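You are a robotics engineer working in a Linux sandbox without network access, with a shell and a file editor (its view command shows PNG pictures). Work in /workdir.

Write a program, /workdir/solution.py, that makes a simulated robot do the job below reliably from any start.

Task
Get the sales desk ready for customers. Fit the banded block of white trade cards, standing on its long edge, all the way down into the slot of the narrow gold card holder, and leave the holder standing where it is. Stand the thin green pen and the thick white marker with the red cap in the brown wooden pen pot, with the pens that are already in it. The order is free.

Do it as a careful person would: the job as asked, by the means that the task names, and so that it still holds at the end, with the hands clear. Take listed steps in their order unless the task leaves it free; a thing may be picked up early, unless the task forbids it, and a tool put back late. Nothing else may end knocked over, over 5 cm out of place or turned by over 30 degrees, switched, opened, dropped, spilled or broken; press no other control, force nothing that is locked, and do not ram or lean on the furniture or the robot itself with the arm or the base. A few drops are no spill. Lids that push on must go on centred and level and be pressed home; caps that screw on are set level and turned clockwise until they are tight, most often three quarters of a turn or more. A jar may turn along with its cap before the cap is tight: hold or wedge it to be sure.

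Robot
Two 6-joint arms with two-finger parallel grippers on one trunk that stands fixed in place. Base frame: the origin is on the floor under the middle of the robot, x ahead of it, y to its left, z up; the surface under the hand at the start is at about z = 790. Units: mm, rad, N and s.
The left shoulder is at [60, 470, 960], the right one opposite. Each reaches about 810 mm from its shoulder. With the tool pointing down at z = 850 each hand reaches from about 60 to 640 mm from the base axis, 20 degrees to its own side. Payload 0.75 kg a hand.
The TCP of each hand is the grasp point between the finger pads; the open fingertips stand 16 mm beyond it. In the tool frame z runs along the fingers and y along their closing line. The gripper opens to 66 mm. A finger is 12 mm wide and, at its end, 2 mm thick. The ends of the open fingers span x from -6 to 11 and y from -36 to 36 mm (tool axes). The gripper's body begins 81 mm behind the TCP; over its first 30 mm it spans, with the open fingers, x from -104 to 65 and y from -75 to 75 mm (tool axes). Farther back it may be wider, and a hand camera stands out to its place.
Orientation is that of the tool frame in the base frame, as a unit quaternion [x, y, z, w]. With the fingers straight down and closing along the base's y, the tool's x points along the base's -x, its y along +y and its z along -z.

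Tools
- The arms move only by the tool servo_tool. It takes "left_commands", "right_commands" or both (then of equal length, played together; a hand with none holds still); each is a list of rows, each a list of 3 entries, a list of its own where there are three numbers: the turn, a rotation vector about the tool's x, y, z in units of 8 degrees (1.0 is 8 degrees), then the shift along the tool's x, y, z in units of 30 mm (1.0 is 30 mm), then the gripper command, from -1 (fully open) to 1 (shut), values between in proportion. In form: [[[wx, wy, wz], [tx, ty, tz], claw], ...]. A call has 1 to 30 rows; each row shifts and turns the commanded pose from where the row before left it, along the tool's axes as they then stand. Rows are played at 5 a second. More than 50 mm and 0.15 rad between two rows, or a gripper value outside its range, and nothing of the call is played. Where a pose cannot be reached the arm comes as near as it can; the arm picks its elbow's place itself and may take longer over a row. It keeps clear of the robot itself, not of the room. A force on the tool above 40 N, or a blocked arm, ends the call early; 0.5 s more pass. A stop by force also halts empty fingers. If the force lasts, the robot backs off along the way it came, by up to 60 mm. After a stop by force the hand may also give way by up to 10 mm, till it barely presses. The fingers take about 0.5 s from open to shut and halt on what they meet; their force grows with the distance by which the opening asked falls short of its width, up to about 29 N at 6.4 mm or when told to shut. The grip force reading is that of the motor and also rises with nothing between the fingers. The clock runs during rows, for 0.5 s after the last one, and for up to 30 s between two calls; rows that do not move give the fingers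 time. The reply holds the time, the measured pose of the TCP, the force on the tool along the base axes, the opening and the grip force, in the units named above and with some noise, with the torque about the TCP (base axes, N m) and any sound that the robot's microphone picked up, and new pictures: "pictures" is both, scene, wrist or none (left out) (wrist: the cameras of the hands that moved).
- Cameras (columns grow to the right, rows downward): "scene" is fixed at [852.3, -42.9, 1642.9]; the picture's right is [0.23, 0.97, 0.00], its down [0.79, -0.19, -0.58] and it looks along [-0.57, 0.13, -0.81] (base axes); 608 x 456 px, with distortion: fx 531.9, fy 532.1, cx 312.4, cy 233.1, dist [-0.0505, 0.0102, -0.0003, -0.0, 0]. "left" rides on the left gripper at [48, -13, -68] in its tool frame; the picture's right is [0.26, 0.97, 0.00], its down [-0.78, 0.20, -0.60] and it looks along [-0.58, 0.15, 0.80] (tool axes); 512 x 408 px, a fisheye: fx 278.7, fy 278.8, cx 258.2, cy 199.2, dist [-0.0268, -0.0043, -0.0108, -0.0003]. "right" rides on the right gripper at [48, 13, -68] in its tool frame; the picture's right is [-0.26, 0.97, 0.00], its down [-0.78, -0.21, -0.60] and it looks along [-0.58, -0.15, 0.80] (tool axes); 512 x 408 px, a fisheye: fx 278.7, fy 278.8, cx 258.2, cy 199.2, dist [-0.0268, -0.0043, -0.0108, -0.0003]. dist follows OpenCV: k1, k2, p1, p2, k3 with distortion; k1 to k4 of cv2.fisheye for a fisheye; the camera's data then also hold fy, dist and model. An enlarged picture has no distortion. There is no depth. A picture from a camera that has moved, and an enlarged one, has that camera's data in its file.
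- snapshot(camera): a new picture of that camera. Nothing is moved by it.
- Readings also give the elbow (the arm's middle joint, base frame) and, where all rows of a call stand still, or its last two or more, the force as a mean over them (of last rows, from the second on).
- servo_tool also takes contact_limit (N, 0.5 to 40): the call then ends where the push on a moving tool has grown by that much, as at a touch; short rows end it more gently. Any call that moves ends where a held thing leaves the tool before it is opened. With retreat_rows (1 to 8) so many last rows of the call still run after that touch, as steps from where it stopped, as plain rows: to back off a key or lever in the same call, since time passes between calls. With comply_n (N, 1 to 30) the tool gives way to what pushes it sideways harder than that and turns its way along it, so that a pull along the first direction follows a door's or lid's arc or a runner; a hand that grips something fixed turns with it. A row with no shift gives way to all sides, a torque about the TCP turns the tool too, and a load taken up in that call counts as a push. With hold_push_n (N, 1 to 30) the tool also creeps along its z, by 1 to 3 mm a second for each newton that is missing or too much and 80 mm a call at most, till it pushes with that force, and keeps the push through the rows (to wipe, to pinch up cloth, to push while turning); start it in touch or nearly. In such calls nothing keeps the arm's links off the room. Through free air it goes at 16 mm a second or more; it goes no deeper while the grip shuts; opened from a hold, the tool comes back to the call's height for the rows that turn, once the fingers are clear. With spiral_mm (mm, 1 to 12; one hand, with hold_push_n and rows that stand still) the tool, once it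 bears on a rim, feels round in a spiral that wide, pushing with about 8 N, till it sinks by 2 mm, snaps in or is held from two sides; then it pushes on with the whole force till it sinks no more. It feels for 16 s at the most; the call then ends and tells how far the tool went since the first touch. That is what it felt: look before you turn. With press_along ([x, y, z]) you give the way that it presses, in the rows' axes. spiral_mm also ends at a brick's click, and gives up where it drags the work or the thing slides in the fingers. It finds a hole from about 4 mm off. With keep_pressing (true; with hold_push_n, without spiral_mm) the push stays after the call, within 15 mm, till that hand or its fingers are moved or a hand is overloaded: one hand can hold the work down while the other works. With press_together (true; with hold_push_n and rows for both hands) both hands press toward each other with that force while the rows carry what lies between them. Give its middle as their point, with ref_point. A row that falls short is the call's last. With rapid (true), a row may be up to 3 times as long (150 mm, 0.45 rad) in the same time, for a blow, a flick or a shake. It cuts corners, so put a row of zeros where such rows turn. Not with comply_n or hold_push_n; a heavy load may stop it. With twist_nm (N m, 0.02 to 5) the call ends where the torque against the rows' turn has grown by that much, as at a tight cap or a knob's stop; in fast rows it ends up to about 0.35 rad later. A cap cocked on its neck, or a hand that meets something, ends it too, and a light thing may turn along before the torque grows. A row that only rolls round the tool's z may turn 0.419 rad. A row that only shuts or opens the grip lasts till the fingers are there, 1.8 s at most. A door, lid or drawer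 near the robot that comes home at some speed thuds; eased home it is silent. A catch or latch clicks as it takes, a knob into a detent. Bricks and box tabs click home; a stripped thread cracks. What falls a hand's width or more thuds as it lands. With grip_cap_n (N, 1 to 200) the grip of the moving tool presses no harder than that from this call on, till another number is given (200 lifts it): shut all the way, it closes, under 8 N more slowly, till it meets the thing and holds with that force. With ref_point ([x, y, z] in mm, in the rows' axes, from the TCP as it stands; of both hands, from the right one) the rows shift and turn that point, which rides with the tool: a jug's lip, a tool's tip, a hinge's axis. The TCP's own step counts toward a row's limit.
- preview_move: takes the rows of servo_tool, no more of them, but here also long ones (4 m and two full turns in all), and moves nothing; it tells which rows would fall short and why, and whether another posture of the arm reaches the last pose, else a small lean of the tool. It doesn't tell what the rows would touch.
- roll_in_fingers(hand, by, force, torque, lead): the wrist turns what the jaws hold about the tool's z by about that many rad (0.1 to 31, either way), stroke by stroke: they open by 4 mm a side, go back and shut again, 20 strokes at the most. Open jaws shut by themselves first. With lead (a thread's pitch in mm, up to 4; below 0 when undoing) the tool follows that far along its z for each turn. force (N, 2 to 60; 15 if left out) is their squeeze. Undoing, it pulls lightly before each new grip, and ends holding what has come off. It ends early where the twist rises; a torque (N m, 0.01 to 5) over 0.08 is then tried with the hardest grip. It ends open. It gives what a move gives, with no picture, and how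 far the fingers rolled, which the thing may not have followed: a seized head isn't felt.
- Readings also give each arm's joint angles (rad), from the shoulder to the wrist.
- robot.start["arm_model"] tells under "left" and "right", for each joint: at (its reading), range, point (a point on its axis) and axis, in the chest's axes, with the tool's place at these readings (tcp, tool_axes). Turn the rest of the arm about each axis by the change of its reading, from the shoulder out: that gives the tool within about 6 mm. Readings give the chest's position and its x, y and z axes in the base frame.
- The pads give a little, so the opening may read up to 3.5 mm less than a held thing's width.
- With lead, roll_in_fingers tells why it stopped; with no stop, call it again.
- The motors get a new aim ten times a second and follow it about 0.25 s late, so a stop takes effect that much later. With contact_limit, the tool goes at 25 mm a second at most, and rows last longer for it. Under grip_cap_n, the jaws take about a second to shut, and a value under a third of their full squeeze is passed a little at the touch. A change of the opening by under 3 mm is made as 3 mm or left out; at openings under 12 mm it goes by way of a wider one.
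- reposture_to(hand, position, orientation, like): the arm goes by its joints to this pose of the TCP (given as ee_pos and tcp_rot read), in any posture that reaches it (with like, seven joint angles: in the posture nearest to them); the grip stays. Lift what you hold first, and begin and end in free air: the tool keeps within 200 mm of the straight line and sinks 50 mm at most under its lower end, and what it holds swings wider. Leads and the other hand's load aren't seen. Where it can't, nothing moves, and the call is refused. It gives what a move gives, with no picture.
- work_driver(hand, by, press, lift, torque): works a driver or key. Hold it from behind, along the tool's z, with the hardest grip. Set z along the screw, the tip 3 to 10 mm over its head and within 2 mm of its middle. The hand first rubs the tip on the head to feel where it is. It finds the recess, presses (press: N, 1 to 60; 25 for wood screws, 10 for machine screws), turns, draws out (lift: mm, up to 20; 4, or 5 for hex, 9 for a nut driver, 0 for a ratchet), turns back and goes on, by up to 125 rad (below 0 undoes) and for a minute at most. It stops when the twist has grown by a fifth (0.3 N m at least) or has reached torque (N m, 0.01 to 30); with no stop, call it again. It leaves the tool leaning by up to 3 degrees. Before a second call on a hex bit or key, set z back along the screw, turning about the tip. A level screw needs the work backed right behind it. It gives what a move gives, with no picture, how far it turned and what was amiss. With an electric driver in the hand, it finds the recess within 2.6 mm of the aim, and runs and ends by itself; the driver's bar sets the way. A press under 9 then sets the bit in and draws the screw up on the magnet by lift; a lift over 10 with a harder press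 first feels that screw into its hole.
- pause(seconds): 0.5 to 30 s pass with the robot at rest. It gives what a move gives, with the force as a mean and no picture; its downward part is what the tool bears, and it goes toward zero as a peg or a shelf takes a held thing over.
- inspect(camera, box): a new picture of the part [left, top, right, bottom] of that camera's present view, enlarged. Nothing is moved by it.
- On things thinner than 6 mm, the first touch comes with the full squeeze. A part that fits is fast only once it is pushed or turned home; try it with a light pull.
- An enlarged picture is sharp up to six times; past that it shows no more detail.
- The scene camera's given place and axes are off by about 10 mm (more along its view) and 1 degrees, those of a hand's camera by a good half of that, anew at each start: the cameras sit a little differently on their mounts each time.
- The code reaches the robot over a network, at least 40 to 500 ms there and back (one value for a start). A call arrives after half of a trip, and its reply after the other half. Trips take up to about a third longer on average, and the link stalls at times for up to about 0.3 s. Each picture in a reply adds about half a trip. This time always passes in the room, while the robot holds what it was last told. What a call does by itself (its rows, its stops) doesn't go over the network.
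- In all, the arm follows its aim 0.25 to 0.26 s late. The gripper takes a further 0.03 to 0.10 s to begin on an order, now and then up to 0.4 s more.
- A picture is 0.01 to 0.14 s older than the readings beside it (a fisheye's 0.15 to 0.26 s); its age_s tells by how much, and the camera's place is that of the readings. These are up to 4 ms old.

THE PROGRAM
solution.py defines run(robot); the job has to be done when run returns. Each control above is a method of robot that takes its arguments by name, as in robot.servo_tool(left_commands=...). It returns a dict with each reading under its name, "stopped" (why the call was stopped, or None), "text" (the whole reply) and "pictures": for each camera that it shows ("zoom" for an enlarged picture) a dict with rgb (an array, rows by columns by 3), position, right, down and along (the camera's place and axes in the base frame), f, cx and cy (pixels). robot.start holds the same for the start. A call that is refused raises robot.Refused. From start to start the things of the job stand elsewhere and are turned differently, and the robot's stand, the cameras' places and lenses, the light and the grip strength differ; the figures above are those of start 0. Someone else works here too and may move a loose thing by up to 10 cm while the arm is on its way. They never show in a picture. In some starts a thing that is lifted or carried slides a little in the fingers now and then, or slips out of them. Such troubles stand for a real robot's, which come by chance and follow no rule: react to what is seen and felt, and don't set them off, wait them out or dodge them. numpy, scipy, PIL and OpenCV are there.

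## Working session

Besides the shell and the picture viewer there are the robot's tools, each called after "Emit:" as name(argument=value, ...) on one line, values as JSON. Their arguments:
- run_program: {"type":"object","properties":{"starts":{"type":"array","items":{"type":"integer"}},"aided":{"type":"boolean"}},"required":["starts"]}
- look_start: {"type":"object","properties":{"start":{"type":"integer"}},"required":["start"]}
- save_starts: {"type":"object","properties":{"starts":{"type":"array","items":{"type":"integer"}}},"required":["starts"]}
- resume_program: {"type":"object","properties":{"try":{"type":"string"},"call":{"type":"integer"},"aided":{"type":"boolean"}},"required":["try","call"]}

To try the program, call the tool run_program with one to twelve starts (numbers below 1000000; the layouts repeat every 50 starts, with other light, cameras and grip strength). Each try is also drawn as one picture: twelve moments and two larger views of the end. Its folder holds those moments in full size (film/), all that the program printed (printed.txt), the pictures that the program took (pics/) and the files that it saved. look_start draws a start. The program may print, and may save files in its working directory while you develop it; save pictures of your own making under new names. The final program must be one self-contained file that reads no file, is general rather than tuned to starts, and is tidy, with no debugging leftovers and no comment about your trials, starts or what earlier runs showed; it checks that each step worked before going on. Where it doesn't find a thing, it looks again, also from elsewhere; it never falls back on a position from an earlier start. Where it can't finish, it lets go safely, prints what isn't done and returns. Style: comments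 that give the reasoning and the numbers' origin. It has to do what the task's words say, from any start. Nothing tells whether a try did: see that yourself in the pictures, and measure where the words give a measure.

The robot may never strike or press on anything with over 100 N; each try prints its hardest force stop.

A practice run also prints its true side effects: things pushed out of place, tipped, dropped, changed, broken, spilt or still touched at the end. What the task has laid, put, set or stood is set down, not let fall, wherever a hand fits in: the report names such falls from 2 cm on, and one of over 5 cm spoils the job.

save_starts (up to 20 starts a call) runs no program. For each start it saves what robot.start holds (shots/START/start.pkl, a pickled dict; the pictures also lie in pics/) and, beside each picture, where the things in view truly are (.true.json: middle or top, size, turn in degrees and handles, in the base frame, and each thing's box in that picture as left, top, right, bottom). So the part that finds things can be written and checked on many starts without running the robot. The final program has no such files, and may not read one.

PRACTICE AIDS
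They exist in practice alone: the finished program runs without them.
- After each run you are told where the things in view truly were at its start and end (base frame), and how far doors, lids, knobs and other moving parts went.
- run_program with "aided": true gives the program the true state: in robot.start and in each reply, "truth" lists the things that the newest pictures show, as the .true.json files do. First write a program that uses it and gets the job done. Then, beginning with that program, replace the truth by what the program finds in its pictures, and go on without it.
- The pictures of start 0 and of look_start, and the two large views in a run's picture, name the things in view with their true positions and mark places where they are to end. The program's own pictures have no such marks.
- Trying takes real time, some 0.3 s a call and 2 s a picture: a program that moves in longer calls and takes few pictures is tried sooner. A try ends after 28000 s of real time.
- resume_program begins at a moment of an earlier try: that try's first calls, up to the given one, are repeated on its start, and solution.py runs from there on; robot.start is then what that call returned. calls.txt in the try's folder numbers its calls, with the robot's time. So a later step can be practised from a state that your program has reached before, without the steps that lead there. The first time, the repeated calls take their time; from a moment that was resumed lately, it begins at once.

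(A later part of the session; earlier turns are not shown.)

```bash
cd /workdir; ls; ls src dev runs; cat dev/build.sh; cat src/10_geometry.py
```

```text
dev
pics
runs
shots
solution.py
src
start0
dev:
D0.pkl
__pycache__
base0.py
build.sh
fit0.py
m.png
m0.png
m1.png
m2.png
mf.py
mont.py
o1
o2
sol.py
t1.py
t2.py
t3.py
t4.py
t5.py
t6.py
t7.py
t8.py
truth.py

runs:
003_start0
004_start12
004_start14
004_start3
004_start9
005_start0
005_start22

src:
10_geometry.py
20_shapes.py
30_vision.py
#!/bin/bash
cd /workdir
cat src/[0-9]*.py > dev/sol.py
if [ "$1" = dev ]; then cat dev/sol.py src/dev_tail.py ${2:+src/$2} > solution.py; elif [ "$1" = final ]; then cp dev/sol.py solution.py; fi
python3 -m py_compile dev/sol.py
"""Get the sales desk ready: cards into their holder, pen and marker into the pen pot.

The things are found by colour templates and then measured by fitting their edges. All measurements
go into one least-squares survey, which also yields the errors of the joint readings and of the camera
mounts, so that hands and things are known in one frame to a millimetre or two. Each thing is then
picked, measured again in the fingers, set down and checked. What one grasp can't bring to its place is
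first put down where a better grasp, of either hand, can take it.

Units are mm and rad. A pose is a 4 x 4 matrix, in the base frame unless its name says otherwise.
"""
import itertools

import cv2
import numpy as np
from scipy.spatial import ConvexHull

DEG = np.pi / 180
DESK = 790.0  # height of the desk top, from the robot's description
SIDES = ("left", "right")


# ---------------------------------------------------------------------------------------------------
# Poses
# ---------------------------------------------------------------------------------------------------

def shift(x=0.0, y=0.0, z=0.0):
    pose = np.eye(4)
    pose[:3, 3] = x, y, z
    return pose


def turn(axis, angle):
    """The pose that turns about the x, y or z axis."""
    i, j = {"x": (1, 2), "y": (2, 0), "z": (0, 1)}[axis]
    pose = np.eye(4)
    pose[i, i] = pose[j, j] = np.cos(angle)
    pose[j, i] = np.sin(angle)
    pose[i, j] = -pose[j, i]
    return pose


def twist(vector):
    """The pose made of a rotation vector and a shift."""
    pose = shift(*vector[3:])
    pose[:3, :3] = cv2.Rodrigues(np.asarray(vector[:3], float))[0]
    return pose


def untwist(pose):
    return np.r_[cv2.Rodrigues(np.ascontiguousarray(pose[:3, :3]))[0].ravel(), pose[:3, 3]]


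def inverse(pose):
    result = np.eye(4)
    result[:3, :3] = pose[:3, :3].T
    result[:3, 3] = -pose[:3, 3] @ pose[:3, :3]
    return result


def apply(pose, points):
    return np.asarray(points) @ pose[:3, :3].T + pose[:3, 3]


def planar(x, y, yaw):
    return shift(x, y) @ turn("z", yaw)


def apart(a, b):
    """Distance and angle between two poses."""
    step = untwist(inverse(a) @ b)
    return np.linalg.norm(step[3:]), np.linalg.norm(step[:3])


def between(a, b, share):
    return a @ twist(untwist(inverse(a) @ b) * share)


def unit(vectors):
    return vectors / (np.linalg.norm(vectors, axis=-1, keepdims=True) + 1e-12)


def wrap(angle):
    return (angle + np.pi) % (2 * np.pi) - np.pi


def from_quaternion(quaternion, position):
    v, w = np.array(quaternion[:3], float), quaternion[3]
    return twist(np.r_[unit(v) * 2 * np.arctan2(np.linalg.norm(v), w), position])


def to_quaternion(pose):
    vector = untwist(pose)[:3]
    half = np.linalg.norm(vector) / 2
    return [*(unit(vector) * np.sin(half)).tolist(), float(np.cos(half))]


def grid(*axes):
    return np.stack(np.meshgrid(*axes, indexing="ij"), -1).reshape(-1, len(axes))


def around(half_width, step):
    count = int(half_width / step + 1e-9)
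    return np.arange(-count, count + 1) * step


class Chain:
    """Kinematics of one arm: base turn, shoulder, elbow, then a roll-pitch-roll wrist."""

    REAL = [0, 1, 3, 4, 5, 6]  # the third of the seven readings is a joint that doesn't move

    def __init__(self, side, start):
        model = start["arm_model"][side]
        points = np.array(model["point"])
        self.sign = np.sign(model["axis"][0][2])  # the arms are mirror images
        self.shoulder = points[1] + start["chest position"]
        upper = points[3] - points[1]
        self.upper = np.linalg.norm(upper)
        self.bend = np.arctan2(np.hypot(*upper[:2]), upper[2]) - model["at"][1]
        self.fore = np.linalg.norm(points[5] - points[3])
        self.hand = np.linalg.norm(model["tcp"] - points[5])
        self.low, self.high = np.array(model["range"])[self.REAL].T

    def frames(self, q):
        """Poses of the six joints and of the tool."""
        base = shift(*self.shoulder) @ turn("z", self.sign * q[0])
        shoulder = base @ turn("y", q[1] + self.bend)
        elbow = shoulder @ shift(z=self.upper) @ turn("y", q[2] - self.bend)
        fore = elbow @ turn("z", self.sign * q[3])
        wrist = fore @ shift(z=self.fore) @ turn("y", q[4])
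        roll = wrist @ turn("z", self.sign * q[5])
        return base, shoulder, elbow, fore, wrist, roll, roll @ shift(z=self.hand)

    def tool(self, q):
        return self.frames(q)[-1]

    def solve(self, pose, spare=8.0, margin=0.06):
        """The postures (elbow up) for a tool pose that keep a reserve of reach and of joint range."""
        wrist = pose[:3, 3] - pose[:3, 2] * self.hand - self.shoulder
        reach = np.linalg.norm(wrist)
        if not 150 < reach < self.upper + self.fore - spare:
            return []
        heading = np.arctan2(wrist[1], wrist[0])
        slope = np.arctan2(np.hypot(*wrist[:2]), wrist[2])
        excess = self.upper ** 2 - self.fore ** 2
        upper = slope - np.arccos((reach ** 2 + excess) / (2 * self.upper * reach))
        fore = slope + np.arccos((reach ** 2 - excess) / (2 * self.fore * reach))
        m = inverse(turn("z", heading) @ turn("y", fore)) @ pose
        postures = [np.array([self.sign * heading, upper - self.bend, fore - upper + self.bend,
                              self.sign * np.arctan2(flip * m[1, 2], flip * m[0, 2]),
                              flip * np.arccos(np.clip(m[2, 2], -1, 1)),
                              self.sign * np.arctan2(flip * m[2, 1], -flip * m[2, 0])]) for flip in (1, -1)]
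        return [q for q in postures if (q > self.low + margin).all() and (q < self.high - margin).all()]

    def loads(self, q):
        """Rough gravity torque (N m) on each joint, from three lumps of under a kilogram each."""
        frames = self.frames(q)
        lumps = [(1, 0.8, apply(frames[1], [0, 0, 0.7 * self.upper])),
                 (2, 0.9, apply(frames[2], [0, 0, 0.5 * self.fore])),
                 (5, 0.9, apply(frames[5], [-15, 0, 0.45 * self.hand]))]
        torques = np.zeros(6)
        for joint, frame in enumerate(frames[:6]):
            axis = frame[:3, 1] if joint in (1, 2, 4) else frame[:3, 2] * self.sign
            for last, mass, point in lumps:
                if joint <= last:
                    lever = point - frame[:3, 3]
                    torques[joint] += 9.81e-3 * mass * (axis[1] * lever[0] - axis[0] * lever[1])
        return torques
```

```bash
cd /workdir; cat src/20_shapes.py; cat src/30_vision.py
```

```text
# ---------------------------------------------------------------------------------------------------
# Shapes. The sizes were measured on enlarged pictures of the things.
# ---------------------------------------------------------------------------------------------------

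PAINTS = ("gold", "band", "white", "red", "green", "blue", "brown", "dark", "any", "desk")
PAINT = {name: index for index, name in enumerate(PAINTS)}
MISS = PAINT["desk"]  # a ray that misses a shape is expected to see the desk


def box(x, y, z):
    return grid(x, y, z).astype(float)


def rod(axis, start, end, radius, end_radius=None, sides=12):
    """Corners of a cylinder or cone along the x or z axis."""
    angles = (np.arange(sides) + 0.5) * 2 * np.pi / sides
    ring = np.c_[np.cos(angles), np.sin(angles)] * 2 / (1 + np.cos(np.pi / sides))
    ends = ((start, radius), (end, end_radius or radius))
    corners = np.vstack([np.c_[ring * r, np.full(sides, at)] for at, r in ends])
    return corners if axis == "z" else corners[:, [2, 0, 1]]


def finger(side, gap, length):
    """Corners of the last `length` mm of a finger, which tapers to a 10 x 1.4 mm tip 16 mm past the TCP."""
    corners = [(x, side * (gap / 2 + y), 16 - d) for d in (0, length)
               for x in (-2 - 0.32 * d, 8 + 0.21 * d) for y in (0.3 + 0.076 * d, 1.7 + 0.4 * d)]
    return np.array(corners)


class Shape:
    """A union of painted convex parts that can be ray-cast, with sample points on its edges."""

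    def __init__(self, parts, key, halo, spacing=3.0, symmetry=2 * np.pi):
        self.key, self.symmetry = PAINT[key], symmetry
        self.paints = np.array([PAINT[paint] for _, paint in parts])
        self.corners = np.vstack([corners for corners, _ in parts])
        self.low, self.high = self.corners.min(0), self.corners.max(0)
        self.middle = (self.low + self.high) / 2
        self.radius = np.linalg.norm(self.corners - self.middle, axis=1).max()
        self.planes, edges = [], []
        for corners, _ in parts:
            hull = ConvexHull(corners)
            self.planes.append(np.unique(hull.equations.round(5), axis=0))
            edges += self._edge_samples(hull, spacing)
        self.edge_points, self.edge_ways, self.edge_faces = (np.array(column) for column in zip(*edges))

        # Template rays aim at points spread through each part and a halo around it.
        random = np.random.default_rng(0)
        spans = [(corners.min(0) - halo, corners.max(0) + halo) for corners, _ in parts]
        shares = np.array([np.prod(np.sort(high - low)[1:]) ** 0.7 for low, high in spans])
        counts = (shares / shares.sum() * 520).astype(int)
        self.targets = np.vstack([random.uniform(*span, (count, 3)) for span, count in zip(spans, counts)])
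        self.target_paints = np.repeat(self.paints, counts)
        self.templates = {}

    @staticmethod
    def _edge_samples(hull, spacing):
        samples = []
        for face, neighbours in enumerate(hull.neighbors):
            for corner, other in enumerate(neighbours):
                normals = hull.equations[[face, other], :3]
                if face < other and normals[0] @ normals[1] < 0.999:
                    a, b = hull.points[np.delete(hull.simplices[face], corner)]
                    count = max(1, int(np.linalg.norm(b - a) / spacing))
                    samples += [(a + (b - a) * (k + 0.5) / count, unit(b - a), normals) for k in range(count)]
        return samples

    def cast(self, eye, points):
        """Rays from `eye` through `points`: depth of the first hit (1 = at the point), its paint and normal."""
        ways = points - eye
        depth, paint = np.full(len(ways), np.inf), np.full(len(ways), MISS)
        normal = np.zeros_like(ways)
        for planes, part_paint in zip(self.planes, self.paints):
            closing = ways @ planes[:, :3].T
            closing[closing == 0] = 1e-12
            crossing = -(planes[:, :3] @ eye + planes[:, 3]) / closing
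            entries = np.where(closing < 0, crossing, -np.inf)
            entry = entries.max(1)
            hit = (entry > 0) & (entry < np.where(closing > 0, crossing, np.inf).min(1)) & (entry < depth)
            depth[hit], paint[hit] = entry[hit], part_paint
            normal[hit] = planes[entries[hit].argmax(1), :3]
        return depth, paint, normal

    def template(self, eye):
        """Points, colour-map layers and weights that score how well a picture shows the shape from `eye`."""
        distance = np.linalg.norm(eye - self.middle)
        key = (*np.round((eye - self.middle) / distance * 9).astype(int), round(np.log(distance) * 5))
        if key not in self.templates:
            depth, paint, _ = self.cast(eye, self.targets)
            hit = paint != MISS
            points = eye + (self.targets - eye) * np.where(hit, depth, 1)[:, None]
            counts = np.bincount(paint, minlength=len(PAINTS))
            counts[[MISS, PAINT["any"]]] = 0
            # Each paint counts by the root of its area, so that a narrow band or cap still has a say.
            weights = np.where(counts > 0, np.maximum(counts, 4) ** -0.5, 0)[paint]
            weights /= max(weights.sum(), 1e-9)
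            weights[~hit] = 1 / max((~hit).sum(), 1)
            self.templates[key] = points, np.where(hit, paint, self.target_paints + len(PAINTS)), weights
        return self.templates[key]

    def edges(self, eye):
        """Edge samples that show from `eye`: points, directions, sideways steps, paints on either side."""
        sight = self.edge_points - eye
        facing = np.einsum("nkj,nj->nk", self.edge_faces, sight)
        sharp = (self.edge_faces[:, 0] * self.edge_faces[:, 1]).sum(1) < 0.6
        keep = (facing.prod(1) < 0) | (sharp & (facing.min(1) < 0))
        points, ways, sight = self.edge_points[keep], self.edge_ways[keep], sight[keep]
        distance = np.linalg.norm(sight, axis=1)
        across = unit(np.cross(ways, sight))
        (depth_a, paint_a, normal_a), (depth_b, paint_b, normal_b) = (
            self.cast(eye, points + across * step) for step in (-0.4, 0.4))
        uncovered = (self.cast(eye, points)[0] - 1) * distance > -0.2
        step = abs(np.minimum(depth_a, 9) - np.minimum(depth_b, 9)) * distance > 5
        real = (paint_a != paint_b) | step | ((normal_a * normal_b).sum(1) < 0.6)
        keep = uncovered & real & (np.minimum(paint_a, paint_b) < PAINT["any"])
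        return points[keep], ways[keep], across[keep], np.c_[paint_a, paint_b][keep]


# The holder is an open box with a taller plate on its +y wall. Origin: the middle of its underside.
HOLDER_FLOOR, HOLDER_RIM, HOLDER_TOP = 6.0, 30.0, 54.5
HOLDER_PARTS = [box((-52.5, 52.5), (-20, -17.8), (0, HOLDER_RIM)), box((-52.5, 52.5), (17.8, 20), (0, HOLDER_RIM)),
                box((-52.5, -50.3), (-20, 20), (0, HOLDER_RIM)), box((50.3, 52.5), (-20, 20), (0, HOLDER_RIM)),
                box((-52, 52), (17.4, 20), (HOLDER_RIM, HOLDER_TOP)), box((-52.5, 52.5), (-20, 20), (0, HOLDER_FLOOR))]
# The pot's origin is the middle of its underside, too.
POT_FLOOR, POT_RIM, POT_INSIDE, POT_OUTSIDE = 6.0, 115.0, 39.5, 48.0
# The cards and the two pens have their origin in their middle and their length along x.
SHAPES = {
    "holder": Shape([(part, "gold") for part in HOLDER_PARTS], "gold", 6),
    "pot": Shape([(rod("z", 0, POT_RIM, 44.5, sides=24), "brown"), (rod("z", 0, 10, 47.5, sides=24), "brown"),
                  (rod("z", POT_RIM - 1, POT_RIM + 0.05, POT_INSIDE, sides=24), "any")], "brown", 7, 5, symmetry=0),
    "cards": Shape([(box((-45, 45), (-10, 10), (-27, 27)), "white"),
                    (box((-45.3, 45.3), (-10.3, 10.3), (-15.5, -7.5)), "band")], "white", 6),
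    "pen": Shape([(rod("x", -71, -62, 1.8), "any"), (rod("x", -62, -59, 3.5, 5), "green"),
                  (rod("x", -59, 19.5, 5), "green"), (rod("x", 19.5, 53, 4.7), "dark"),
                  (rod("x", 53, 71, 3.7, 0.5), "any")], "green", 5),
    "marker": Shape([(rod("x", -67.5, -59, 8.5), "red"), (rod("x", -59, 19.5, 8.5), "white"),
                     (rod("x", 19.5, 22, 8.7), "any"), (rod("x", 22, 63, 9), "red"),
                     (rod("x", 63, 67.5, 9, 7), "red")], "red", 6),
    # The monitor's origin is under its middle; its screen faces -x.
    "monitor": Shape([(box((-14, 14), (-275, 275), (70, 410)), "dark"),
                      (box((-80, 80), (-110, 110), (0, 14)), "dark")], "dark", 25, 20),
}
FINGERS = Shape([(finger(side, 66, 30), "dark") for side in (-1, 1)], "dark", 4, 1.0)


# ---------------------------------------------------------------------------------------------------
# Pictures
# ---------------------------------------------------------------------------------------------------

def ramp(value, zero, one):
    return np.clip((value - zero) / (one - zero), 0, 1)


def sample(image, pixels):
    pixels = pixels.astype(np.float32)
    return cv2.remap(image, pixels[..., 0], pixels[..., 1], cv2.INTER_LINEAR, borderMode=cv2.BORDER_REPLICATE)


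class View:
    """One picture with its lens, and with the arm's readings if a hand's camera took it."""

    def __init__(self, source, picture, joints=None, reading=None):
        self.source, self.lens, self.joints, self.reading = source, picture, joints, reading
        self.rgb = picture["rgb"].astype(np.float32)
        self.size = np.array(self.rgb.shape[1::-1])
        self.colours = self.layers = self.contrast = None

    def pixels(self, points):
        """Project points given in the camera's frame, by OpenCV's lens models."""
        lens, model = self.lens, self.lens.get("model")
        x, y, z = np.moveaxis(points, -1, 0)
        if model == "fisheye":
            radius = np.hypot(x, y) + 1e-9
            angle = np.minimum(np.arctan2(radius, z), 1.45)
            scale = angle * np.polyval([*lens["dist"][::-1], 1], angle ** 2) / radius
        else:
            scale = 1 / np.maximum(z, 1e-3)
            if model == "radial":
                square = np.minimum((x * x + y * y) * scale ** 2, 1.5)
                scale = scale * np.polyval([lens["dist"][4], lens["dist"][1], lens["dist"][0], 1], square)
        return np.stack([lens["f"] * x * scale + lens["cx"], lens.get("fy", lens["f"]) * y * scale + lens["cy"]], -1)

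    def shows(self, pixels, border=0):
        return ((pixels >= border) & (pixels <= self.size - 1 - border)).all(-1)

    def desk_colour(self, camera, known):
        """The desk's colour in this picture. With `known` from this camera, only similar pixels count."""
        spots = grid(np.arange(300, 700, 5), np.arange(-450, 350, 5), [DESK])
        pixels = self.pixels(apply(inverse(camera), spots))
        pixels = pixels[self.shows(pixels)].astype(int)
        values = self.rgb[pixels[:, 1], pixels[:, 0]]
        values = values[(values.min(1) > 80) & (values.min(1) > 0.72 * values.max(1))]
        if known is not None:
            ratio = np.log(values / known)
            values = values[(abs(ratio[:, 0] - ratio[:, 1]) < 0.04) & (abs(ratio[:, 1] - ratio[:, 2]) < 0.05)]
        if len(values) >= 30:
            return np.median(values, axis=0)
        return known if known is not None else np.array([175.0, 190.0, 185.0])  # pale grey-green glass

    def classify(self, desk):
        """Rate each pixel for each paint. Colours are taken relative to the desk, which cancels the light."""
        logs = np.log((cv2.GaussianBlur(self.rgb, (0, 0), 0.7) + 10) / (desk + 10).astype(np.float32))
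        light, warm, yellow = logs.max(2), logs[..., 0] - logs[..., 1], logs[..., 1] - logs[..., 2]
        bright, grey = ramp(light, -0.65, -0.45), ramp(abs(yellow), 0.16, 0.10)
        # White paper is 7 to 10 % redder than the greenish desk, less so where the picture burns out.
        redder = np.clip(np.log((min(desk[1] * 1.25, 255) + 10) / (min(desk[0] * 1.25, 255) + 10)), 0.04, 0.09)
        paper = ramp(warm, 0.3 * redder, 0.7 * redder)
        ochre = ramp(warm, 0.0, 0.08) * ramp(warm, 1.15, 0.95)
        maps = {
            "gold": ochre * ramp(yellow, 0.25, 0.5) * ramp(light, -1.7, -1.3),
            "band": ochre * ramp(warm, 0.1, 0.2) * ramp(yellow, 0.1, 0.3) * ramp(light, -1.3, -0.9),
            "white": bright * ramp(yellow, 0.16, 0.10) * paper * ramp(warm, 0.28, 0.2),
            "red": ramp(warm, 0.45, 0.8) * ramp(yellow / np.maximum(warm, 0.1), 0.5, 0.3) * ramp(light, -1.6, -1.2),
            "green": ramp(warm, -0.12, -0.3) * ramp(yellow, 0.05, 0.2),
            "blue": ramp(yellow, -0.15, -0.35) * ramp(warm, 0.05, -0.1),
            "brown": ramp(warm, 0.14, 0.28) * ramp(yellow, -0.05, 0.05) * ramp(light, -0.3, -0.55)
            * ramp(yellow, 1.0, 0.75),
            "dark": ramp(light, -0.75, -1.1) * ramp(abs(warm - 0.05), 0.4, 0.25) * ramp(abs(yellow), 0.4, 0.25),
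            "any": np.zeros_like(light),
            "desk": bright * grey * (1 - paper) * ramp(warm, -0.14, -0.08),
        }
        self.colours = np.stack([maps[name] for name in PAINTS]).astype(np.float32)
        # Inside a template the right paint counts for it and bare desk against it. Anything else may be
        # in front of the thing and counts little. In the halo, the thing's paint counts against it.
        inside = np.maximum(self.colours, 0)
        inside[PAINT["white"]] = np.maximum(maps["white"], 0.7 * maps["blue"])  # the cards' print is blue
        inside = inside - (1 - inside) * (0.15 + 0.85 * maps["desk"])
        self.layers = np.pad(np.concatenate([inside, -self.colours]), ((0, 0), (1, 1), (1, 1)))
        red, green, blue = np.moveaxis(self.rgb * (180 / desk).astype(np.float32), 2, 0)
        self.contrast = np.dstack([(red + green + blue) / 3, 2 * (red - green), green - blue])

    def match(self, shape, plane, rest, spots, yaw):
        """Template scores (1 = perfect) of a shape at `spots` of a plane, whose pose in the camera is given."""
        pose = plane @ planar(*spots.mean(0), yaw) @ rest
        points, layers, weights = shape.template(inverse(pose)[:3, 3])
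        moves = (spots - spots.mean(0)) @ plane[:3, :2].T
        pixels = self.pixels(apply(pose, points).astype(np.float32) + moves[:, None].astype(np.float32))
        pixels = np.clip(pixels + 1.5, 0, self.size + 1).astype(int)
        return self.layers[layers, pixels[..., 1], pixels[..., 0]] @ weights

    def search(self, shape, plane, rest, spots, yaws, step, count=3):
        """The best few distinct (score, x, y, yaw) of a shape on a plane, polished to about a millimetre."""
        distance = np.linalg.norm(apply(plane, [*spots.mean(0), 0]))
        tiles = np.floor(spots / max(15, 0.09 * distance))
        found = []
        for tile in np.unique(tiles, axis=0):
            group = spots[(tiles == tile).all(1)]
            for yaw in yaws:
                scores = self.match(shape, plane, rest, group, yaw)
                found.append((scores.max(), *group[scores.argmax()], yaw))
        seeds = []
        for seed in sorted(found, reverse=True)[:150]:
            if len(seeds) < count and all(np.hypot(seed[1] - s[1], seed[2] - s[2]) > 25
                                          or abs(wrap(seed[3] - s[3])) > 40 * DEG for s in seeds):
                seeds.append(seed)
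        polished = []
        for best in seeds:
            for scale in (1, 0.6, 0.35, 0.2):
                group = grid(around(2, 1), around(2, 1)) * step * scale * 0.6 + best[1:3]
                tries = []
                for yaw in best[3] + (around(2, 1) * 4 * DEG * scale if len(yaws) > 1 else np.zeros(1)):
                    scores = self.match(shape, plane, rest, group, yaw)
                    tries.append((scores.max(), *group[scores.argmax()], yaw))
                best = max(tries)
            polished.append(best)
        return sorted(polished, reverse=True)

    def likely(self, shape, plane, rest, spots):
        """Those spots near which the picture has some of the shape's main colour."""
        middles = apply(plane, np.c_[spots, np.zeros(len(spots))] + apply(rest, shape.middle) * [0, 0, 1])
        pixels = self.pixels(middles)
        away = cv2.distanceTransform(1 - cv2.erode((self.colours[shape.key] > 0.6).astype(np.uint8),
                                                   np.ones((2, 2), np.uint8)), cv2.DIST_L2, 3)
        near = np.clip(pixels, 0, self.size - 1)
        gap = away[near[:, 1].astype(int), near[:, 0].astype(int)] + np.linalg.norm(pixels - near, axis=1)
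        return spots[gap * np.linalg.norm(middles, axis=1) / self.lens["f"] < 0.42 * shape.radius]

    def find_edges(self, shape, pose, window, hidden):
        """Look for each model edge within `window` mm: by paint while that is wide, by contrast at the end."""
        points, ways, across, paints = shape.edges(inverse(pose)[:3, 3])
        seen = apply(pose, points)
        pixels = self.pixels(seen)
        keep = self.shows(pixels, 4) & (seen[:, 2] > 30)
        if hidden is not None:
            keep &= ~hidden(seen)
        if keep.sum() < 12:
            return None
        points, ways, across, paints, seen, pixels = (a[keep] for a in (points, ways, across, paints, seen, pixels))
        along = unit(self.pixels(apply(pose, points + 0.2 * ways)) - pixels)
        sideways = self.pixels(apply(pose, points + 0.2 * across)) - pixels
        normal = along[:, ::-1] * [1, -1]
        scale = (sideways * normal).sum(1) / 0.2  # pixels per mm
        normal, scale = normal * np.sign(scale)[:, None], np.maximum(abs(scale), 0.05)
        pitch = np.maximum(window * scale, 2.0) / 12
        offsets = np.arange(-12, 13) * pitch[:, None]
        line = pixels[:, None] + offsets[..., None] * normal[:, None]

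        def paint_at(side, distance):
            spots = line + (2 * side - 1) * distance[:, None, None] * normal[:, None]
            values = np.zeros(offsets.shape, np.float32)
            for paint in np.unique(paints):
                rows = paints == paint
                layer = sample(self.colours[paint], spots)
                values += layer * (rows[:, side].astype(np.float32) - (rows[:, 1 - side] & ~rows[:, side]))[:, None]
            return values

        near = np.maximum(1.5 * pitch, 1.5)
        before, after = paint_at(0, near), paint_at(1, near)
        own = np.where(paints == MISS, 0, 1)
        backed = np.maximum(before * own[:, :1], after * own[:, 1:])
        if window > 1.3:
            strength = (before + after) * (backed > 0.3) * (paints[:, :1] != paints[:, 1:])
            enough = 0.5
        else:
            steps = sum(sample(self.contrast, line + (k * along + normal)[:, None])
                        - sample(self.contrast, line + (k * along - normal)[:, None]) for k in (-2, -1, 0, 1, 2))
            strength = np.linalg.norm(steps, axis=2) / 5 * (backed.max(1, keepdims=True) > 0.3)
            enough = 6
        best = (strength * np.exp(-0.5 * (np.arange(-12, 13) / 12) ** 2)).argmax(1)
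        rows = np.arange(len(best))
        top = strength[rows, best]
        # The edge lies in the middle of the hill around the best response.
        hill = np.maximum(strength - 0.7 * top[:, None], 0) * (abs(np.arange(25) - best[:, None]) <= 4)
        offset = (hill * offsets).sum(1) / (hill.sum(1) + 1e-9)
        good = (top > enough) & (best > 0) & (best < 24)
        # Samples with no trace of the thing or of the desk lie behind something; they aren't held against it.
        open_ = np.maximum(backed.max(1), sample(self.colours[MISS], line).min(1)) > 0.3
        return (points[good], (pixels + offset[:, None] * normal)[good], normal[good], scale[good]), open_.sum()

    def fit(self, shape, pose, spread, hidden=None, first=5.0):
        """Fit a shape's pose in the camera to its edges, from a guess that is good to `spread` (six sigmas).

        Returns the pose, its information matrix, the share of edge samples that agree and their number.
        """
        guess, prior = pose, np.diag(np.asarray(spread, float) ** -2)
        windows = [w for w in (14, 10, 7, 5, 3.5, 2.5, 1.7) if w <= first] + [1.2, 1.0, 0.9]
        for window in windows:
            result = self.find_edges(shape, pose, window, hidden)
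            if result is None or len(result[0][0]) < 10:
                if window > 1.3 and result is not None:
                    continue
                return None
            (points, pixels, normals, scale), expected = result
            sigma = np.maximum(0.25 * window, 0.5 / scale)
            for _ in range(3):
                seen = apply(pose, points)
                at = self.pixels(seen)
                misses = ((at - pixels) * normals).sum(1) / scale
                slopes = np.stack([((self.pixels(seen + 0.05 * pose[:3, k]) - at) * normals).sum(1)
                                   for k in range(3)], 1) / (0.05 * scale[:, None])
                jacobian = np.c_[np.cross(points, slopes), slopes]
                # Neighbouring samples err alike: all of them together count as about 40 measurements.
                weights = min(1, 40 / len(points)) / (sigma ** 2 + misses ** 2)
                information = jacobian.T @ (jacobian * weights[:, None])
                pull = jacobian.T @ (weights * misses) + prior @ untwist(inverse(guess) @ pose)
                pose = pose @ twist(-np.linalg.solve(information + prior, pull))
        agreeing = (abs(misses) < np.maximum(0.5, 1.0 / scale)).sum()
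        return pose, information, agreeing / max(expected, len(points)), agreeing
```

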